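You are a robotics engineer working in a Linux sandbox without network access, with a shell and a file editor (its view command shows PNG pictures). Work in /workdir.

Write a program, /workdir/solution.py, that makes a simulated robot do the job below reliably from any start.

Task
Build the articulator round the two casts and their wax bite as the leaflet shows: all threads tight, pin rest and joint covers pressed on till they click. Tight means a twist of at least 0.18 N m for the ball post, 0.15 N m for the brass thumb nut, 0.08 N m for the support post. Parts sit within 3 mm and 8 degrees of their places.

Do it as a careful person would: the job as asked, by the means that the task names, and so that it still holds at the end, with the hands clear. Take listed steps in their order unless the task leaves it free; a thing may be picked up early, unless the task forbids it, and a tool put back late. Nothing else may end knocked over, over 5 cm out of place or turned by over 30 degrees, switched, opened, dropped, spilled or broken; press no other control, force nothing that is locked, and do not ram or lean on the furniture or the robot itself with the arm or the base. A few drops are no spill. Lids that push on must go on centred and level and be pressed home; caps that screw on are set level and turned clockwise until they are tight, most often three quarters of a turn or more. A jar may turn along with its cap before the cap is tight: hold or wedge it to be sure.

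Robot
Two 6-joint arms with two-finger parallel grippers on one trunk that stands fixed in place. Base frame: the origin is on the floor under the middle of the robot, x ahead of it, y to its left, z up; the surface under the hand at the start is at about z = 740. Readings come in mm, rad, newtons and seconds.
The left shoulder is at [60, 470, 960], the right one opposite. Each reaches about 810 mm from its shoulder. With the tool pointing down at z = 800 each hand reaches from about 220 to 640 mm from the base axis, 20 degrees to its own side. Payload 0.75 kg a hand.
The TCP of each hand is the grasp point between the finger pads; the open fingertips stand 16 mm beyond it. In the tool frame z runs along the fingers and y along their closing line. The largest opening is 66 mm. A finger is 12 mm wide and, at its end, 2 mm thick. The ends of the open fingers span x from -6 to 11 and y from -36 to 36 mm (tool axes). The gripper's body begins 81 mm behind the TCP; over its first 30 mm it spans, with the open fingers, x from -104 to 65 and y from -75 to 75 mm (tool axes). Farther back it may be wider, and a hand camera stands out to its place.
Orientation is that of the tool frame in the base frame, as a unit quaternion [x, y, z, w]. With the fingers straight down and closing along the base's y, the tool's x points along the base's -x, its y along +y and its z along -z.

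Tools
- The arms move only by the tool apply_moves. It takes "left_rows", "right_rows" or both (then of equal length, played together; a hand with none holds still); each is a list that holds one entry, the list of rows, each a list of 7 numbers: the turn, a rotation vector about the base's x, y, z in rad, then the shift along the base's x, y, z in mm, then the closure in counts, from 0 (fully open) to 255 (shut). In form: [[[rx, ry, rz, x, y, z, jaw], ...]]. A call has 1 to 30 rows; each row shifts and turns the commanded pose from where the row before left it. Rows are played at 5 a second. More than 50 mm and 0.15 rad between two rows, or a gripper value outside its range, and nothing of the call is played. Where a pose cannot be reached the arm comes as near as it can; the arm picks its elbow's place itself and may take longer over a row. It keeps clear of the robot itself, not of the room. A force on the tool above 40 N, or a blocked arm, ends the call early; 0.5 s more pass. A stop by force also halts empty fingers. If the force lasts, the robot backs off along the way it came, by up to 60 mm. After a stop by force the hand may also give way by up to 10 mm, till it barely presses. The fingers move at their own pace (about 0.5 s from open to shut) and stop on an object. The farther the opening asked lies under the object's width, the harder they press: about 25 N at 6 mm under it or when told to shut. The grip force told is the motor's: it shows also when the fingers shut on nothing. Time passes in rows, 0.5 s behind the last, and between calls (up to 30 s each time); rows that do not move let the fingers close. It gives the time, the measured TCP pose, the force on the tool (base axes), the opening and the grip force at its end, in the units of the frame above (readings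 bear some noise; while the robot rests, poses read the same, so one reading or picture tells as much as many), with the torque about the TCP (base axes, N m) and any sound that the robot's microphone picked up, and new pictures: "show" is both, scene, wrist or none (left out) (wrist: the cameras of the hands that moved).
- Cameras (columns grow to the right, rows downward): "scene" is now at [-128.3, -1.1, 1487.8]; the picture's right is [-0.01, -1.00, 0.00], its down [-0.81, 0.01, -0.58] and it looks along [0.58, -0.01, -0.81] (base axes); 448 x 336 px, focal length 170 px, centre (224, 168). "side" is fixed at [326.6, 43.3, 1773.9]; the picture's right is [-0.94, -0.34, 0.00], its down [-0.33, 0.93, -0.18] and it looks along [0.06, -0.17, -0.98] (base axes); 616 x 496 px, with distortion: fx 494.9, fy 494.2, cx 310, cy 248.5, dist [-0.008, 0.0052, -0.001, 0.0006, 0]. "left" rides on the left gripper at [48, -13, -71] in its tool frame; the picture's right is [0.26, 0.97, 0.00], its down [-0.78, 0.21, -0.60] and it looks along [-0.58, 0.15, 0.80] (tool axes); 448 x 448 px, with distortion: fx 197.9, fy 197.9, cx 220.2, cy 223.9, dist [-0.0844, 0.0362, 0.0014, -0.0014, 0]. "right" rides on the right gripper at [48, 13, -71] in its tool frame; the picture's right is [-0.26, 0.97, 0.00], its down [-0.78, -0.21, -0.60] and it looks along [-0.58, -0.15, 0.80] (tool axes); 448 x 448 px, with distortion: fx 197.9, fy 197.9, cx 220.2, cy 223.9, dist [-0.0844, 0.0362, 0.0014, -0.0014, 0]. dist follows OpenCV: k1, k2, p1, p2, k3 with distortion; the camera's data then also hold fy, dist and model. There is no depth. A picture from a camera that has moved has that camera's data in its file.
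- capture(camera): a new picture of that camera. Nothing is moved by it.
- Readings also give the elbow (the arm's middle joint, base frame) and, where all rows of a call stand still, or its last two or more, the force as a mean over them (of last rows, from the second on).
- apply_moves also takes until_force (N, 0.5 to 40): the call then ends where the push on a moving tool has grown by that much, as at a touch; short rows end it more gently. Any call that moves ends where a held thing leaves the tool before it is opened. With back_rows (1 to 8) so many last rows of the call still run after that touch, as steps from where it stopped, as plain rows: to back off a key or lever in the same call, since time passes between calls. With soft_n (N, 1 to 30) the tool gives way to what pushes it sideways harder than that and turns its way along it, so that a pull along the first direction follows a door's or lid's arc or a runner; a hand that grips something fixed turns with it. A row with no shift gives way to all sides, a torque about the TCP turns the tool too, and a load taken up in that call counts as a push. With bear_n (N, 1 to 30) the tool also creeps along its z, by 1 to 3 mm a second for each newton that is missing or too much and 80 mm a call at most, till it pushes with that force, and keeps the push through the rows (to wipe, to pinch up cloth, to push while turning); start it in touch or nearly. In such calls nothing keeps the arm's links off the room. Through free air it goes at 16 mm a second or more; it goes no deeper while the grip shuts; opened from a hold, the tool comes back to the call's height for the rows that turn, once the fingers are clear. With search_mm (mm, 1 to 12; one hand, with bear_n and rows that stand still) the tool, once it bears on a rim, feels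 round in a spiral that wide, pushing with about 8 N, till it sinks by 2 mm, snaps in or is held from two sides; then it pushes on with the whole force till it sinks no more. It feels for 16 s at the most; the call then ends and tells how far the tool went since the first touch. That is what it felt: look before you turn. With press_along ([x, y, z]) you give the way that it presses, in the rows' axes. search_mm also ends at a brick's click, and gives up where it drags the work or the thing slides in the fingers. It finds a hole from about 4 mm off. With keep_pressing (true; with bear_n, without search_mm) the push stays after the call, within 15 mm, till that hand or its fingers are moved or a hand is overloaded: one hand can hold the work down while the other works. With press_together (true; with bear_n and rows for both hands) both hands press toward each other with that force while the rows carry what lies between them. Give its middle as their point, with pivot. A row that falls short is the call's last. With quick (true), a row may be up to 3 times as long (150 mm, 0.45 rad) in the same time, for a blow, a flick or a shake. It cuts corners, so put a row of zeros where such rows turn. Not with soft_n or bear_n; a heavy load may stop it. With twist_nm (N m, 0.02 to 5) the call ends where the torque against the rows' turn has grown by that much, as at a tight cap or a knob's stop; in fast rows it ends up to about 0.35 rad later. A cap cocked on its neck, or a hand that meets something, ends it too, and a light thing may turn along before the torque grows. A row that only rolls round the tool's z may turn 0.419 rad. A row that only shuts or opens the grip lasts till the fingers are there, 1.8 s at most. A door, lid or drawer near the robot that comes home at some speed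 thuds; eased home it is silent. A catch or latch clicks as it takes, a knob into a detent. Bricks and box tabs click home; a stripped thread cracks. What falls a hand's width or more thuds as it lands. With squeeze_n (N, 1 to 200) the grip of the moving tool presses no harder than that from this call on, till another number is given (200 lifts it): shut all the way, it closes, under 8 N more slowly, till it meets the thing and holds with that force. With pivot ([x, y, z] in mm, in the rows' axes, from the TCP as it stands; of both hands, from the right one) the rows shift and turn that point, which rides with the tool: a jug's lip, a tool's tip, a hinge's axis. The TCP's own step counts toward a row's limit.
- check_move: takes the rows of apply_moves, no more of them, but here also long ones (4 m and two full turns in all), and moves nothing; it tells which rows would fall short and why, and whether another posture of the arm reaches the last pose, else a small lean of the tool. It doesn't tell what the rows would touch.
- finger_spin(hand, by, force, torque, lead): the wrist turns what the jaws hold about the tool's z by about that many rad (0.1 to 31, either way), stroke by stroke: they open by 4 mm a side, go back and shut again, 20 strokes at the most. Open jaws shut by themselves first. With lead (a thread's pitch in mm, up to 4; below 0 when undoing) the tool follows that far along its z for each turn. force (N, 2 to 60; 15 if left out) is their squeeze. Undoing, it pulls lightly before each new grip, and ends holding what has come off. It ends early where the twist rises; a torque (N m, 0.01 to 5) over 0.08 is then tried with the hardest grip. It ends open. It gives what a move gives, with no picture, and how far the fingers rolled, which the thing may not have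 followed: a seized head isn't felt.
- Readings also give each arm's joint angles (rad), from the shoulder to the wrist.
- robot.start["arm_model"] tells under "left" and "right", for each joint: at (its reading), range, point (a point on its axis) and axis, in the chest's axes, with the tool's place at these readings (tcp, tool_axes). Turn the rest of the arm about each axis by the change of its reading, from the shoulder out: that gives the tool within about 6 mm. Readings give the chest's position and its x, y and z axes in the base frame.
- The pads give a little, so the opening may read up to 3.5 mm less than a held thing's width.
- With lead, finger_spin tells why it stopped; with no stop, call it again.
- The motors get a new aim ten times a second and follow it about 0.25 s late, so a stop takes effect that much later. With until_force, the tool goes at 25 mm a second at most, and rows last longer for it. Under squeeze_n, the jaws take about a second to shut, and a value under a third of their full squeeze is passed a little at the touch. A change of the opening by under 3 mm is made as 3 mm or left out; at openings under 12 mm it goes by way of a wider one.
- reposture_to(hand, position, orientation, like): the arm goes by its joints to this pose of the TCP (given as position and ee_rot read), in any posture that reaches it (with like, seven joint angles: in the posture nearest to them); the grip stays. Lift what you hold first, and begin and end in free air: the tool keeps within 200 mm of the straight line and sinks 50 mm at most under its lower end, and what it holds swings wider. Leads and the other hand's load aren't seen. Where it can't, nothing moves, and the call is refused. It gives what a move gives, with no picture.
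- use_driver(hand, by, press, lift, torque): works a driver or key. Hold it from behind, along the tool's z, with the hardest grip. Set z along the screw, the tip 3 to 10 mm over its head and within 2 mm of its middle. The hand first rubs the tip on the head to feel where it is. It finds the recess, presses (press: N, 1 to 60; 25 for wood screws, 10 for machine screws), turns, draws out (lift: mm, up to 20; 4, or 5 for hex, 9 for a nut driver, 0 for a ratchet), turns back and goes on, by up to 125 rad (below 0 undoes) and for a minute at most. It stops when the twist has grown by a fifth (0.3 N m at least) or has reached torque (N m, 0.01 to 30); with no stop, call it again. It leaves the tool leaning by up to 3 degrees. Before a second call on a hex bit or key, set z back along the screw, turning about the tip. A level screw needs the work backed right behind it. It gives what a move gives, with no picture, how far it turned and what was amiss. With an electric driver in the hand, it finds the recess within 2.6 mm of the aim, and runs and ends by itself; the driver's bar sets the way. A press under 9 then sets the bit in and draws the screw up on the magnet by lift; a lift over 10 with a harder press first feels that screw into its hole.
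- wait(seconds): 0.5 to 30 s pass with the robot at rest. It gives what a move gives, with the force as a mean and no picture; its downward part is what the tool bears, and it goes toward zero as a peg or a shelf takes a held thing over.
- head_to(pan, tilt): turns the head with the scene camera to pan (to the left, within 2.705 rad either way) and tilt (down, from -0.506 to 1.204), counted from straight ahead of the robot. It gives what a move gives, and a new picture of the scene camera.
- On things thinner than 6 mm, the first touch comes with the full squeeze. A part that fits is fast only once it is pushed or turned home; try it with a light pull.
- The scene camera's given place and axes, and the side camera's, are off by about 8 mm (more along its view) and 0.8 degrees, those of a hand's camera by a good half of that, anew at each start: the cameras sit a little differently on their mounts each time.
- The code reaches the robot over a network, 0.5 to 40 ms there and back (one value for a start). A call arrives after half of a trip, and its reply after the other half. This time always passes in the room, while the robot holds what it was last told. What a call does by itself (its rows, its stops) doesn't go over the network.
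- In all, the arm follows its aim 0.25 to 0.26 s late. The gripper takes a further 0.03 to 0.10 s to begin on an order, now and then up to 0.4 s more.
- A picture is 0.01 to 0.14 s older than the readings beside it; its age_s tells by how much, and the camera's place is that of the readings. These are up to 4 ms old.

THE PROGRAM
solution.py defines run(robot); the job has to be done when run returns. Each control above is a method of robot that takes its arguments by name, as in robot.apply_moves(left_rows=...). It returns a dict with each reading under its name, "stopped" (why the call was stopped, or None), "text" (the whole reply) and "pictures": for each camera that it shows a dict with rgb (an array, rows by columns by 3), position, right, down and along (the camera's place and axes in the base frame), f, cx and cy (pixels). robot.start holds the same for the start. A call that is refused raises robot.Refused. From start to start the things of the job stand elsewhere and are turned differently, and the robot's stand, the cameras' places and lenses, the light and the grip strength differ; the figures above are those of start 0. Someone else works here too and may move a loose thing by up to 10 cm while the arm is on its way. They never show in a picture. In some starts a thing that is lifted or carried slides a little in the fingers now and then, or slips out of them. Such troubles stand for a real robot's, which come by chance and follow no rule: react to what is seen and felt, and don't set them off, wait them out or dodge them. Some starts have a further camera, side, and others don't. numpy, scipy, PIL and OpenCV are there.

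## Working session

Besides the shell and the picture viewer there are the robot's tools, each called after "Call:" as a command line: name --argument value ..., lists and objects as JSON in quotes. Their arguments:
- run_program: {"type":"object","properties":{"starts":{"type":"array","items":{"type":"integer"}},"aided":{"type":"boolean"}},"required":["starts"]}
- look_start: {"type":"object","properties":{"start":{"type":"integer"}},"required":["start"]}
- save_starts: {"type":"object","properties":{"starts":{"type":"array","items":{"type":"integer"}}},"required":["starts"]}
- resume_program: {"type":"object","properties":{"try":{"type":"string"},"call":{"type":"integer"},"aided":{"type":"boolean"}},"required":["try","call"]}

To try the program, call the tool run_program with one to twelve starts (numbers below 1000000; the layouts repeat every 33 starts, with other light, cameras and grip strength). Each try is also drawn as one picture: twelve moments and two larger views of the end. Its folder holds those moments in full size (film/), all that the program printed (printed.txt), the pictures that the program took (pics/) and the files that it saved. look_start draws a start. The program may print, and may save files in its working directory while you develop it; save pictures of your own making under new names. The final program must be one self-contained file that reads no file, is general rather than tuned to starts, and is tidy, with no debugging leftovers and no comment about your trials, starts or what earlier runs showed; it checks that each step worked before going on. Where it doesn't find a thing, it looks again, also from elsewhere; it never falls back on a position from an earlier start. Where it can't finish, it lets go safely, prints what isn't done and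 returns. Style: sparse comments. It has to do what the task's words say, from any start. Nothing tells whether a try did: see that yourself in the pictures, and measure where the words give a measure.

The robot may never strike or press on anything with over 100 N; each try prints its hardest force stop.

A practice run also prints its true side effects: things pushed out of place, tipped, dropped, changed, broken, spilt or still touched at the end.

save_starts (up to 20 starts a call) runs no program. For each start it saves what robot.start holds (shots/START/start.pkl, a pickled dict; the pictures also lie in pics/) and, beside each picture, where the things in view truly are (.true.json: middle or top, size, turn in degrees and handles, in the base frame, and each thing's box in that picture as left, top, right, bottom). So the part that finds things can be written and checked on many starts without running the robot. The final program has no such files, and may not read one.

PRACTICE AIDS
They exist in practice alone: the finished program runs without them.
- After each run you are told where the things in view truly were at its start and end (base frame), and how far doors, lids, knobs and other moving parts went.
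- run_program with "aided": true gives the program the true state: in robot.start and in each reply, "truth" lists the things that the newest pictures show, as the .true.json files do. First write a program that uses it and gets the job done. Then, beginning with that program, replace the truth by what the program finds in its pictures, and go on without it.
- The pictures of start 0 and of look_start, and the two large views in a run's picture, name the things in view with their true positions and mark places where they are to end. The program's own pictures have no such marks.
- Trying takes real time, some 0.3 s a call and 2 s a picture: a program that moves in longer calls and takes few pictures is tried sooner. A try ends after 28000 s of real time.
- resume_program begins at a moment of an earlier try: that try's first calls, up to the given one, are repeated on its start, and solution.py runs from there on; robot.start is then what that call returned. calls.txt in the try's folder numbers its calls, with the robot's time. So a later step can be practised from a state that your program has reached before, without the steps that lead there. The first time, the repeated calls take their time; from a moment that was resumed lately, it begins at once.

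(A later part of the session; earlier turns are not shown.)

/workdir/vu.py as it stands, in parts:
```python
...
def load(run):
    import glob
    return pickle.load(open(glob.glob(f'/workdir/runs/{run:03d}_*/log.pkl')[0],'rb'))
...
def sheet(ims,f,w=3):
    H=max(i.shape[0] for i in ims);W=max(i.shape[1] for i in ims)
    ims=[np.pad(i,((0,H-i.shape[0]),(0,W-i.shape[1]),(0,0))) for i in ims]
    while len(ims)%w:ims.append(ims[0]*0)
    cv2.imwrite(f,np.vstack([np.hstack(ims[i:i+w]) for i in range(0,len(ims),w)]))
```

```bash
cd /workdir && cat fitfinger.py fitfinger2.py && ls runs/007_start0 runs/007_start0/pics && ls shots/0 shots/0/pics v
```

```text
from vu import *
from kin import *
from scipy.optimize import least_squares
from scipy.sparse import lil_matrix
np.set_printoptions(precision=2,suppress=True,linewidth=200)
NOM={'left':pose(rot([-0.5438,-0.4187,1.2641]),[48.3,-12.8,-70.2]),'right':pose(rot([-0.4483,-0.5821,1.7594]),[48.3,12.8,-70.2])}
K=np.array([[197.9,0,220.2],[0,197.9,223.9],[0,0,1]]);D=np.array([-0.0844,0.0362,0.0014,-0.0014,0])
def proj(P):
    x,y=P[:,0]/P[:,2],P[:,1]/P[:,2];r=x*x+y*y;k=1+D[0]*r+D[1]*r*r
    return np.c_[(x*k+2*D[2]*x*y+D[3]*(r+2*x*x))*197.9+220.2,(y*k+D[2]*(r+2*y*y)+2*D[3]*x*y)*197.9+223.9]
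def unproj(u): 
    m=cv2.undistortPointsIter(np.array(u,float).reshape(-1,1,2),K,D,None,None,(3,30,1e-9))[:,0];return np.c_[m,np.ones(len(m))]
def cam(h,x): return NOM[h]@pose(rot(x[3:]),x[:3])
if __name__=='__main__':
    C=NOM['right'].copy();C[:3,3]=[47.86,12.69-1.8,-70.42-3.3]
    def plane(u,v,sg,w):
        r=C[:3,:3]@unproj([[u,v]])[0];r[1]*=sg;p=C[:3,3]*[1,sg,1]-[0,w/2,0]
        n=np.array([0,1,.1]);t=(1.6-n@p)/(n@r);return (p+t*r).round(1)
    for u,v in [(158,198.5),(165,213),(150,300),(137,372),(130,392),(150,229),(118,383),(84,301),(73,268),(22,333),(70,358)]:print((u,v),plane(u,v,-1,66))
    for u,v in [(288,166.5),(288,184.5),(340,283),(385,362),(304.5,195.5),(396.5,358.5),(382,206)]:print((u,v),plane(u,v,1,66))
    def pl(sg,w,a,b):
        r=unproj([a,b])@C[:3,:3].T;r[:,1]*=sg;p=C[:3,3]*[1,sg,1]-[0,w/2,0];n=np.cross(r[0],r[1]);n/=np.linalg.norm(n);return n,n@p
    def line(obs,ax,vals):
        A=[pl(*o) for o in obs]
        for v in vals: print('  ',np.linalg.lstsq(np.array([a[0] for a in A]+[np.eye(3)[ax]*10]),np.array([a[1] for a in A]+[v*10]),rcond=None)[0])
    print('E2');line([(-1,66,(165,213),(137,372)),(1,66,(288,184.5),(385,362)),(-1,19,(206.5,203),(197,380))],2,[16,-50])
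    print('E3');line([(-1,66,(158,198.5),(30,274)),(1,66,(288,166.5),(447,182)),(-1,19,(200.5,187.5),(95,259)),(1,19,(239,177.5),(352,208))],2,[16,-35])
    print('E4');line([(-1,0,(95,257),(160,248)),(1,0,(240,231),(320,213)),(1,35,(320,215),(447,190)),(-1,35,(25,270),(70,265))],1,[10,30])
    print('E5 far inner wall');line([(-1,66,(132,248),(95,315)),(-1,19,(156,292),(144,345)),(-1,35,(150,268),(128,330)),(1,66,(385,250),(435,298))],2,[0,-40])
    for u,v in [(60,300),(95,257),(65,342)]:print(np.round(unproj([[u,v]])@C[:3,:3].T,2))
from fitfinger import *
from scipy.ndimage import map_coordinates
# shape params
P0=np.array([7.3,-1.4, -1.0,-0.3,-26.3,7.0, 7.2,2.0,17.2,24.6, 14.,-50.,11.5])
def edges(P,w,C):
    out=[]
    for sg in (-1,1):
        L=[((P[0]-1.5,0,16),(P[1]+1.5,0,16),3,(0,0,1)),((P[2],P[3],16),(P[4],P[5],-50),24,(-1,0,0)),((P[6],P[7],16),(P[8],P[9],-35),20,(1,0,1))]
        c=np.array([P[10],0,P[11]]);v=C[:3,3]*[1,0,1]-c;d=np.linalg.norm(v);a=np.arctan2(v[2],v[0])+np.arccos(P[12]/d);n=np.array([np.cos(a),0,np.sin(a)]);s=c+n*P[12]
        L.append((s+[0,20,0],s+[0,30,0],6,n))
        for k,(a,b,n,o) in enumerate(L):
            a=np.array(a,float);b=np.array(b,float);t=np.linspace(*((0,1) if k in(0,3) else (.04,.95 if k==1 else .75)),n)[:,None]
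            m=np.array([1,sg,1]);out.append(np.c_[(a+(b-a)*t+[0,w/2,0])*m,np.tile((b-a)*m/np.linalg.norm(b-a),(n,1)),np.tile(np.array(o)*m,(n,1)),np.full(n,k)])
    return np.vstack(out)
def toc(C,P): return (P-C[:3,3])@C[:3,:3]
def frame(E,C):
    u=proj(toc(C,E[:,:3]));t=proj(toc(C,E[:,:3]+E[:,3:6]*.01))-u;t/=np.linalg.norm(t,axis=1)[:,None];n=np.c_[-t[:,1],t[:,0]]
    o=proj(toc(C,E[:,:3]+E[:,6:9]*.01))-u;n*=np.sign((o*n).sum(1))[:,None];return u,t,n
def measure(g,E,C,R):
    u,t,n=frame(E,C);s=np.arange(-R-3,R+3.01,.5)
    pr=0
    for k in (-1,0,1):
        p=u[:,None]+n[:,None]*s[None,:,None]+t[:,None]*k
        pr=pr+map_coordinates(g,[p[...,1],p[...,0]],order=1,mode='nearest')/3
    d=(pr[:,4:]-pr[:,:-4]);ss=s[2:-2];sc=d*(pr[:,:-4]<.55);sc[:,np.abs(ss)>R]=0
    j=sc.argmax(1);i=np.arange(len(u));ok=(sc[i,j]>.12)&(u>4).all(1)&(u<443).all(1)
    gr=np.diff(pr,axis=1).clip(0);gs=(s[1:]+s[:-1])/2;pos=ss[j]
    for _ in range(3):
        wt=gr*np.exp(-.5*((gs[None]-pos[:,None])/1.5)**2);pos=(wt*gs).sum(1)/(wt.sum(1)+1e-9)
    return u+n*pos[:,None],n,ok
views=[]
for s in range(33):
    d=pickle.load(open(f'shots/{s}/start.pkl','rb'))
    for h in SH: views.append((h,(s,h),66.,d['pictures'][h]['rgb']))
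for sh in shots(load(5))[:4]+shots(load(5))[6:9]: views.append(('right',(1,'right'),sh['read']['right_gripper_width'],sh['pic']['rgb']))
keys=sorted({v[1] for v in views});X=np.zeros((len(keys),6));G=[]
for v in views:
    g=v[3].astype(np.float32).mean(2);g/=np.percentile(g,65);G.append(g)
P=P0.copy()
for v,g in list(zip(views,G))[:66]:
    gb=cv2.GaussianBlur(np.minimum(g,.6),(0,0),2);best=(-1,0)
    rng=np.random.default_rng(0);x=np.zeros(6)
    for sc in (1,.4,.15):
        for c in x[:3]+rng.normal(size=(250,3))*[3,3,8]*sc:
            C=cam(v[0],np.r_[c,0,0,0]);E=edges(P,v[2],C);u,t,n=frame(E,C)
            f=lambda p:map_coordinates(gb,p.T[::-1],order=1,mode='nearest')
            r=((f(u+3*n)-f(u-3*n))*(u>0).all(1)*(u<447).all(1)).sum()
            if r>best[0]:best=(r,c)
        x[:3]=best[1]
    X[keys.index(v[1])]=x
for R in (6,4,3,2,2):
    M=[measure(g,edges(P,v[2],cam(v[0],X[keys.index(v[1])])),cam(v[0],X[keys.index(v[1])]),R) for v,g in zip(views,G)]
    def res1(P,x,v,m):
        C=cam(v[0],x);u=proj(toc(C,edges(P,v[2],C)[:,:3]));return (((u-m[0])*m[1]).sum(1)*m[2])/.25
    for it in range(3):
        n=len(P)+X.size;H=np.zeros((n,n));b=np.zeros(n);rs=[]
        for v,m in zip(views,M):
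            k=keys.index(v[1]);x=X[k];r=res1(P,x,v,m);J=np.array([(res1(P+e[:len(P)],x+e[len(P):],v,m)-r)/1e-4 for e in np.eye(len(P)+6)*1e-4]).T
            w=1/(1+(r/2)**2);idx=np.r_[:len(P),len(P)+6*k:len(P)+6*k+6];H[np.ix_(idx,idx)]+=J.T@(J*w[:,None]);b[idx]+=J.T@(w*r);rs.append(r[m[2]]*.25)
        pr=np.r_[np.full(len(P),1.5),np.tile([2.5,2.5,6,.006,.006,.006],len(keys))]
        H+=np.diag(1/pr**2);b+=np.r_[P-P0,X.ravel()]/pr**2
        d=-np.linalg.solve(H,b);P+=d[:len(P)];X+=d[len(P):].reshape(-1,6)
    r=np.concatenate(rs);print(R,len(r),np.median(abs(r)),(abs(r)>1).mean(),P)
Xd=X*[1,1,1,57.3,57.3,57.3]
for h in SH:
    i=[k for k,v in enumerate(keys) if v[1]==h];print(h,Xd[i].mean(0),Xd[i].std(0),abs(Xd[i]).max(0))
print([ (k,x) for k,x in zip(keys,Xd) if k[0]<3])
k=len(P);print(np.sqrt(np.diag(np.linalg.inv(H[k:k+6,k:k+6])))*[1,1,1,57.3,57.3,57.3])
pickle.dump((P,keys,X),open('finger.pkl','wb'))
ims=[]
for i in (1,5,8,68):
    v=views[i];C=cam(v[0],X[keys.index(v[1])]);u=proj(toc(C,edges(P,v[2],C)[:,:3]));a=crop(v[3],0,150,448,448,2,.6,0)
    for p,ok in zip(u,M[i][2]):cv2.circle(a,(int((p[0]+.5)*2),int((p[1]-149.5)*2)),2,(0,255,0) if ok else (0,0,255),-1)
    ims.append(a)
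sheet(ims,'v/a.png',2)
runs/007_start0:
calls.txt
film
film.png
log.pkl
pics
printed.txt
solution.py

runs/007_start0/pics:
000_left.json
000_left.png
000_right.json
000_right.png
000_scene.json
000_scene.png
000_side.json
000_side.png
003_left.json
003_left.png
004_left.json
004_left.png
007_right.json
007_right.png
008_right.json
008_right.png
010_right.json
010_right.png
011_right.json
011_right.png
012_right.json
012_right.png
shots/0:
pics
start.pkl

shots/0/pics:
000_left.json
000_left.png
000_left.true.json
000_right.json
000_right.png
000_right.true.json
000_scene.json
000_scene.png
000_scene.true.json
000_side.json
000_side.png
000_side.true.json

v:
a.png
b.png
c.png
```

View /workdir/start0/pics/000_side.png

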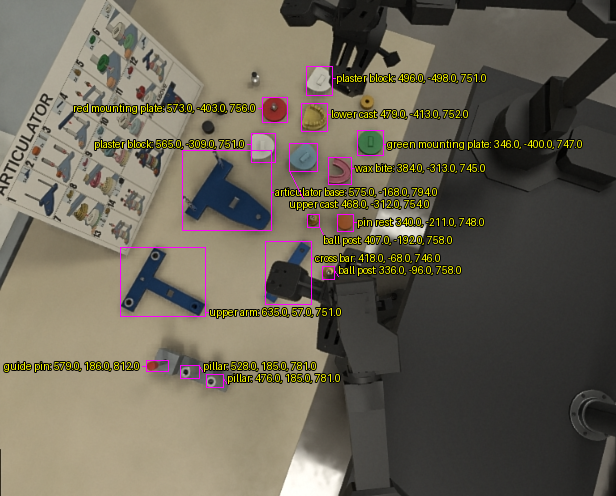

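```bash
cd /workdir && cat > sv.py <<'E'
import sys,glob,cv2
from vu import sheet
s=sys.argv[1]
fs=sorted(glob.glob(f'runs/007_start{s}/pics/*.png'))
sheet([cv2.imread(f) for f in fs if 'side' not in f and '000_left' not in f],'v/a.png',3)
E
python sv.py 0; cat shots/0/pics/000_side.true.json | head -c 1500; cat runs/007_start0/pics/007_right.json; cat runs/007_start0/calls.txt | head -20
```

```text
{"time_s": 0.0, "things": [{"name": "articulator base", "centre": [575.0, -168.0, 794.0], "size": [144.0, 165.0, 108.0], "yaw": -101.0, "tilt": 0, "foot_top_z": [740.0, 848.0], "box": [182, 150, 271, 230]}, {"name": "pillar", "centre": [528.0, 185.0, 781.0], "size": [20.0, 20.0, 70.0], "yaw": -90.0, "tilt": 0, "foot_top_z": [746.0, 816.0], "box": [180, 365, 199, 378]}, {"name": "pillar", "centre": [476.0, 185.0, 781.0], "size": [20.0, 20.0, 70.0], "yaw": -90.0, "tilt": 0, "foot_top_z": [746.0, 816.0], "box": [206, 374, 223, 387]}, {"name": "cross bar", "centre": [418.0, -68.0, 746.0], "size": [140.0, 24.0, 12.0], "yaw": -103.0, "tilt": 0, "foot_top_z": [740.0, 752.0], "box": [265, 241, 311, 304]}, {"name": "green mounting plate", "centre": [346.0, -400.0, 747.0], "size": [56.0, 56.0, 15.0], "yaw": -73.0, "tilt": 0, "foot_top_z": [740.0, 755.0], "box": [357, 130, 383, 155]}, {"name": "plaster block", "centre": [565.0, -309.0, 751.0], "size": [58.0, 52.0, 22.0], "yaw": -69.0, "tilt": 0, "foot_top_z": [740.0, 762.0], "box": [251, 133, 275, 162]}, {"name": "lower cast", "centre": [479.0, -413.0, 752.0], "size": [58.0, 52.0, 24.0], "yaw": -87.0, "tilt": 0, "foot_top_z": [740.0, 764.0], "box": [301, 103, 327, 131]}, {"name": "wax bite", "centre": [384.0, -313.0, 745.0], "size": [59.0, 45.0, 11.0], "yaw": -85.0, "tilt": 0, "foot_top_z": [740.0, 751.0], "box": [328, 157, 351, 184]},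 {"name": "upper cast", "centre": [468.0, -312.0, 754.0], "size": [58.0, 52.0, 29.0], "yaw": -117.0, "t{"position": [311.4, -468.7, 1017.2], "right": [0.2591, 0.9659, -0.0038], "down": [0.7821, -0.2075, 0.5876], "along": [0.5668, -0.1554, -0.8091], "f": 197.9, "cx": 220.2, "cy": 223.9, "fy": 197.9, "dist": [-0.0844, 0.0362, 0.0014, -0.0014, 0], "model": "radial", "age_s": 0.048}1 0.8 s reposture_to
2 1.5 s reposture_to
3 3.6 s apply_moves
4 5.4 s apply_moves
5 7.5 s apply_moves
6 9.4 s apply_moves
7 11.6 s apply_moves
8 13.5 s apply_moves
9 15.9 s apply_moves
10 17.6 s apply_moves
11 19.1 s apply_moves
12 20.5 s apply_moves
13 21.4 s apply_moves
14 22.3 s apply_moves
15 23.3 s apply_moves
16 24.2 s apply_moves
17 25.1 s apply_moves
18 26.7 s apply_moves
19 28.4 s apply_moves
20 29.7 s apply_moves
```

View /workdir/v/a.png

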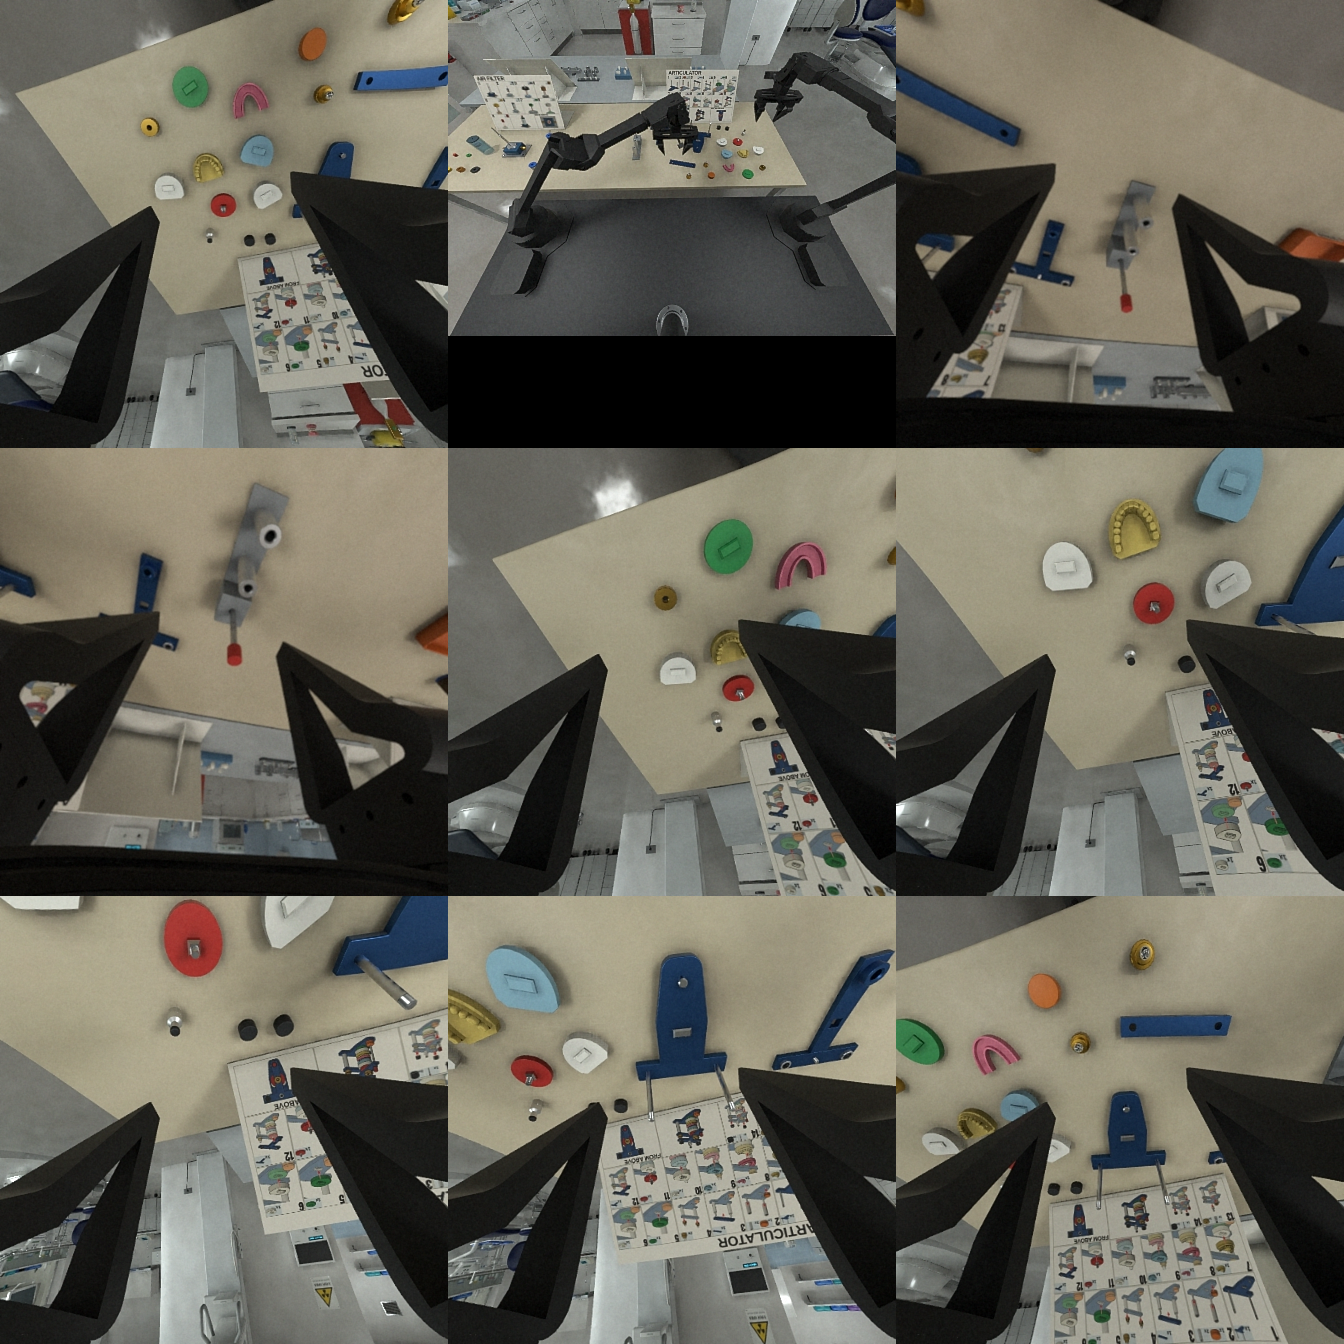

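```bash
cd /workdir && python - <<'E'
import pickle,json
log=pickle.load(open('runs/007_start0/log.pkl','rb'))
print(len(log))
for i,(n,kw,o) in enumerate(log[:14]): print(i,n,list(o['pictures']),o['time'])
print(log[3][2]['text'])
print(log[0][2].keys())
for s in (0,5):
  t={}
  for c in ('side','scene','left','right'):
    try:
      for x in json.load(open(f'shots/{s}/pics/000_{c}.true.json'))['things']: t[(x['name'],tuple(x['centre']))]=x
    except Exception as e: print(e)
  for k,x in t.items(): print(k,x['size'],x['yaw'],x['foot_top_z'])
E
cat shapes_dev.py | head -30
```

```text
59
0 start ['scene', 'right', 'left', 'side'] 0.0
1 reposture_to [] 0.8
2 reposture_to [] 1.5
3 apply_moves ['left'] 3.6
4 apply_moves ['left'] 5.4
5 apply_moves [] 7.5
6 apply_moves ['right'] 9.4
7 apply_moves ['right'] 11.6
8 apply_moves ['right'] 13.5
9 apply_moves ['right'] 15.9
10 apply_moves ['right'] 17.6
11 apply_moves [] 19.1
12 apply_moves [] 20.5
13 apply_moves [] 21.4
time: 3.6
left_position: [390.7, 110.1, 941.5]
left_ee_rot: [0.0, 1.0, 0.005, -0.005]
left_ft_force: [8.2, -9.5, 1.1]
left_mean force: [8.51, -9.41, 0.65]
left_ft_torque: [0.13, 0.16, 0.05]
left_gripper_width: 66.0
left_grasp_force: 0.1
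left_joint angles: [0.827, 0.503, 0.0, 1.244, 0.0, 1.41, 0.827]
left_elbow: [192.9, 325.1, 1193.9]
right_position: [401.1, -372.9, 1055.1]
right_ee_rot: [-0.001, 1.0, -0.003, -0.004]
right_ft_force: [-0.3, -0.5, 1.8]
right_mean force: [-0.29, -0.23, 2.01]
right_ft_torque: [0.04, -0.08, -0.01]
right_gripper_width: 66.0
right_grasp_force: 0.1
right_joint angles: [0.278, -0.009, 0.0, 1.599, -0.002, 1.562, 0.276]
right_elbow: [115.0, -454.1, 1261.0]
left joints allow a turn about the tool's z of: [3.84, -2.094]
chest position: [0.1, 0.0, 960.1]
chest axes: [[1.0, 0.0, 0.0], [0.0, 1.0, 0.0], [0.0, 0.0, 1.0]]
head pan, tilt: [-0.014, 0.951]
dict_keys(['stopped', 'text', 'time', 'left_position', 'left_ee_rot', 'left_ft_force', 'left_ft_torque', 'left_gripper_width', 'left_grasp_force', 'left_joint angles', 'left_elbow', 'right_position', 'right_ee_rot', 'right_ft_force', 'right_ft_torque', 'right_gripper_width', 'right_grasp_force', 'right_joint angles', 'right_elbow', 'chest position', 'chest axes', 'head pan, tilt', 'pictures', 'arm_model'])
('articulator base', (575.0, -168.0, 794.0)) [144.0, 165.0, 108.0] -101.0 [740.0, 848.0]
('pillar', (528.0, 185.0, 781.0)) [20.0, 20.0, 70.0] -90.0 [746.0, 816.0]
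('pillar', (476.0, 185.0, 781.0)) [20.0, 20.0, 70.0] -90.0 [746.0, 816.0]
('cross bar', (418.0, -68.0, 746.0)) [140.0, 24.0, 12.0] -103.0 [740.0, 752.0]
('green mounting plate', (346.0, -400.0, 747.0)) [56.0, 56.0, 15.0] -73.0 [740.0, 755.0]
('plaster block', (565.0, -309.0, 751.0)) [58.0, 52.0, 22.0] -69.0 [740.0, 762.0]
('lower cast', (479.0, -413.0, 752.0)) [58.0, 52.0, 24.0] -87.0 [740.0, 764.0]
('wax bite', (384.0, -313.0, 745.0)) [59.0, 45.0, 11.0] -85.0 [740.0, 751.0]
('upper cast', (468.0, -312.0, 754.0)) [58.0, 52.0, 29.0] -117.0 [740.0, 769.0]
('plaster block', (496.0, -498.0, 751.0)) [58.0, 52.0, 22.0] -101.0 [740.0, 762.0]
('red mounting plate', (573.0, -403.0, 756.0)) [56.0, 56.0, 32.0] -106.0 [740.0, 772.0]
('upper arm', (635.0, 57.0, 751.0)) [140.0, 155.0, 22.0] -97.0 [740.0, 762.0]
('guide pin', (579.0, 186.0, 812.0)) [16.0, 16.0, 131.0] -90.0 [746.0, 878.0]
('ball post', (336.0, -96.0, 758.0)) [26.0, 26.0, 36.0] -83.0 [740.0, 776.0]
('ball post', (407.0, -192.0, 758.0)) [26.0, 26.0, 36.0] -97.0 [740.0, 776.0]
('pin rest', (340.0, -211.0, 748.0)) [34.0, 34.0, 16.0] -96.0 [740.0, 756.0]
('articulator base', (522.0, -163.0, 794.0)) [144.0, 165.0, 108.0] -91.0 [740.0, 848.0]
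('pillar', (528.0, 185.0, 781.0)) [20.0, 20.0, 70.0] -90.0 [746.0, 816.0]
('pillar', (476.0, 185.0, 781.0)) [20.0, 20.0, 70.0] -90.0 [746.0, 816.0]
('cross bar', (343.0, 49.0, 746.0)) [140.0, 24.0, 12.0] -70.0 [740.0, 752.0]
('green mounting plate', (351.0, -408.0, 747.0)) [56.0, 56.0, 15.0] -86.0 [740.0, 755.0]
('plaster block', (548.0, -296.0, 751.0)) [58.0, 52.0, 22.0] -63.0 [740.0, 762.0]
('lower cast', (493.0, -423.0, 752.0)) [58.0, 52.0, 24.0] -94.0 [740.0, 764.0]
('wax bite', (393.0, -322.0, 745.0)) [59.0, 45.0, 11.0] -82.0 [740.0, 751.0]
('upper cast', (466.0, -333.0, 754.0)) [58.0, 52.0, 29.0] -80.0 [740.0, 769.0]
('plaster block', (459.0, -513.0, 751.0)) [58.0, 52.0, 22.0] -114.0 [740.0, 762.0]
('red mounting plate', (610.0, -416.0, 756.0)) [56.0, 56.0, 32.0] -99.0 [740.0, 772.0]
('upper arm', (493.0, 26.0, 751.0)) [140.0, 155.0, 22.0] -92.0 [740.0, 762.0]
('guide pin', (579.0, 186.0, 812.0)) [16.0, 16.0, 131.0] -90.0 [746.0, 878.0]
('ball post', (408.0, -200.0, 758.0)) [26.0, 26.0, 36.0] -103.0 [740.0, 776.0]
('ball post', (359.0, -132.0, 758.0)) [26.0, 26.0, 36.0] -104.0 [740.0, 776.0]
('pin rest', (321.0, -214.0, 748.0)) [34.0, 34.0, 16.0] -96.0 [740.0, 756.0]
VALS={};DELTA={}
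def P(name,v):
    VALS[name]=v;return v+DELTA.get(name,0)
def make_shapes(only=None):
    S={}
    kp=lambda:dict(w=P('kw',25.),d=P('kd',12.5),rise=P('krise',3.),top=5.,bevel=P('kbev',2.))
    def dee():
        t=np.linspace(0,np.pi/2,15);y0=P('dy0',6.);fr=P('dfront',-26.);e=P('dexp',1.)
        return mirrored([*np.c_[P('da',29.)*np.sin(t)**e,y0+(fr-y0)*np.abs(np.cos(t))**e],(P('dx1',28.),P('dy1',19.)),(P('dx2',21.),fr+52)])
    ap=lambda:dict(a=P('aa',23.),b=P('ab',38.),end=P('aend',1.5))
    def base():
        h=P('bh',12.);ry=P('rody',65.);rx=P('rodx',56.);by=P('bback',80.);bf=P('bfront',50.);ny=by-165;sw=P('bsw',35.)
        a=np.linspace(0,1.4,6);nr=P('bnr',13.);nx=P('bnx',11.)
        nose=np.c_[nx+nr*np.sin(a),ny+nr-nr*np.cos(a)];sy=P('study',-62.);r=P('rodr',4.);sr=P('studr',5.)
        return Shape(Solid('blue',rectangle(P('bw',144.),by-bf,0,(by+bf)/2),P('bfoot',2.),h),Solid('blue',mirrored([*nose,(sw,P('bky',-13.)),(P('bsw2',33.),bf+5)]),P('bfoot',2.),h),
          key('steel',h,**kp()),turned('steel',[(sr,h),(sr,P('studz',19.)),(P('studr2',3.5),P('studz2',21.))],0,sy),
          *[turned('steel',[(r,h),(r,P('rodz',105.)),(P('rodr2',2.),108)],s*rx,ry) for s in (-1,1)])
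    def bar():
        return Shape(Solid('blue',rectangle(140,P('cw',24.)),0,12),*[hole(P('chr',5.),12,s*P('rodx',56.)) for s in (-1,1)])
    def arm():
        h=P('uh',12.);ry=P('ury',65.);by=P('uback',77.);bf=P('ufront',53.);ny=by-155;py=P('upy',-62.);rh=P('uringz',16.);bh=P('ubossz',22.)
        return Shape(Solid('blue',rectangle(140,by-bf,0,(by+bf)/2),0,h),Solid('blue',mirrored([(P('usw',27.)/2,ny),(P('usw2',27.)/2,bf+5)]),0,h),
          Solid('gap',rectangle(P('usq',14.),P('usq2',14.)),h-.1,h+.05,edges='t'),turned('blue',[(P('ubr',11.),h),(P('ubr',11.),bh)],0,py),hole(P('ubhr',6.),bh,0,py),
          turned('steel',[(P('ustr',3.),h),(P('ustr',3.),P('ustz',22.))],0,P('usty',65.)),
          *[turned('steel',[(P('urr',9.),h),(P('urr',9.),rh)],s*P('rodx',56.),ry)+[hole(P('urhr',6.5),rh,s*P('rodx',56.),ry)] for s in (-1,1)])
    def ball():
        t=np.linspace(-.9,1.45,7);r=P('ballr',6.)
        return Shape(turned('brass',[(P('bpr',12.7),0),(P('bpr',12.7),P('bpz',12.)),(P('bpr2',9.5),P('bpz',12.)),(P('bpr2',9.5),P('bpz2',23.))]),turned('steel',list(zip(r*np.cos(t),P('ballz',30.)+r*np.sin(t)))))
    def red():
        h=P('rh',10.);b=P('rb',12.);b2=P('rb2',12.);z=P('rbz',16.);z2=P('rbz2',19.);r=P('rsr',4.)
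```

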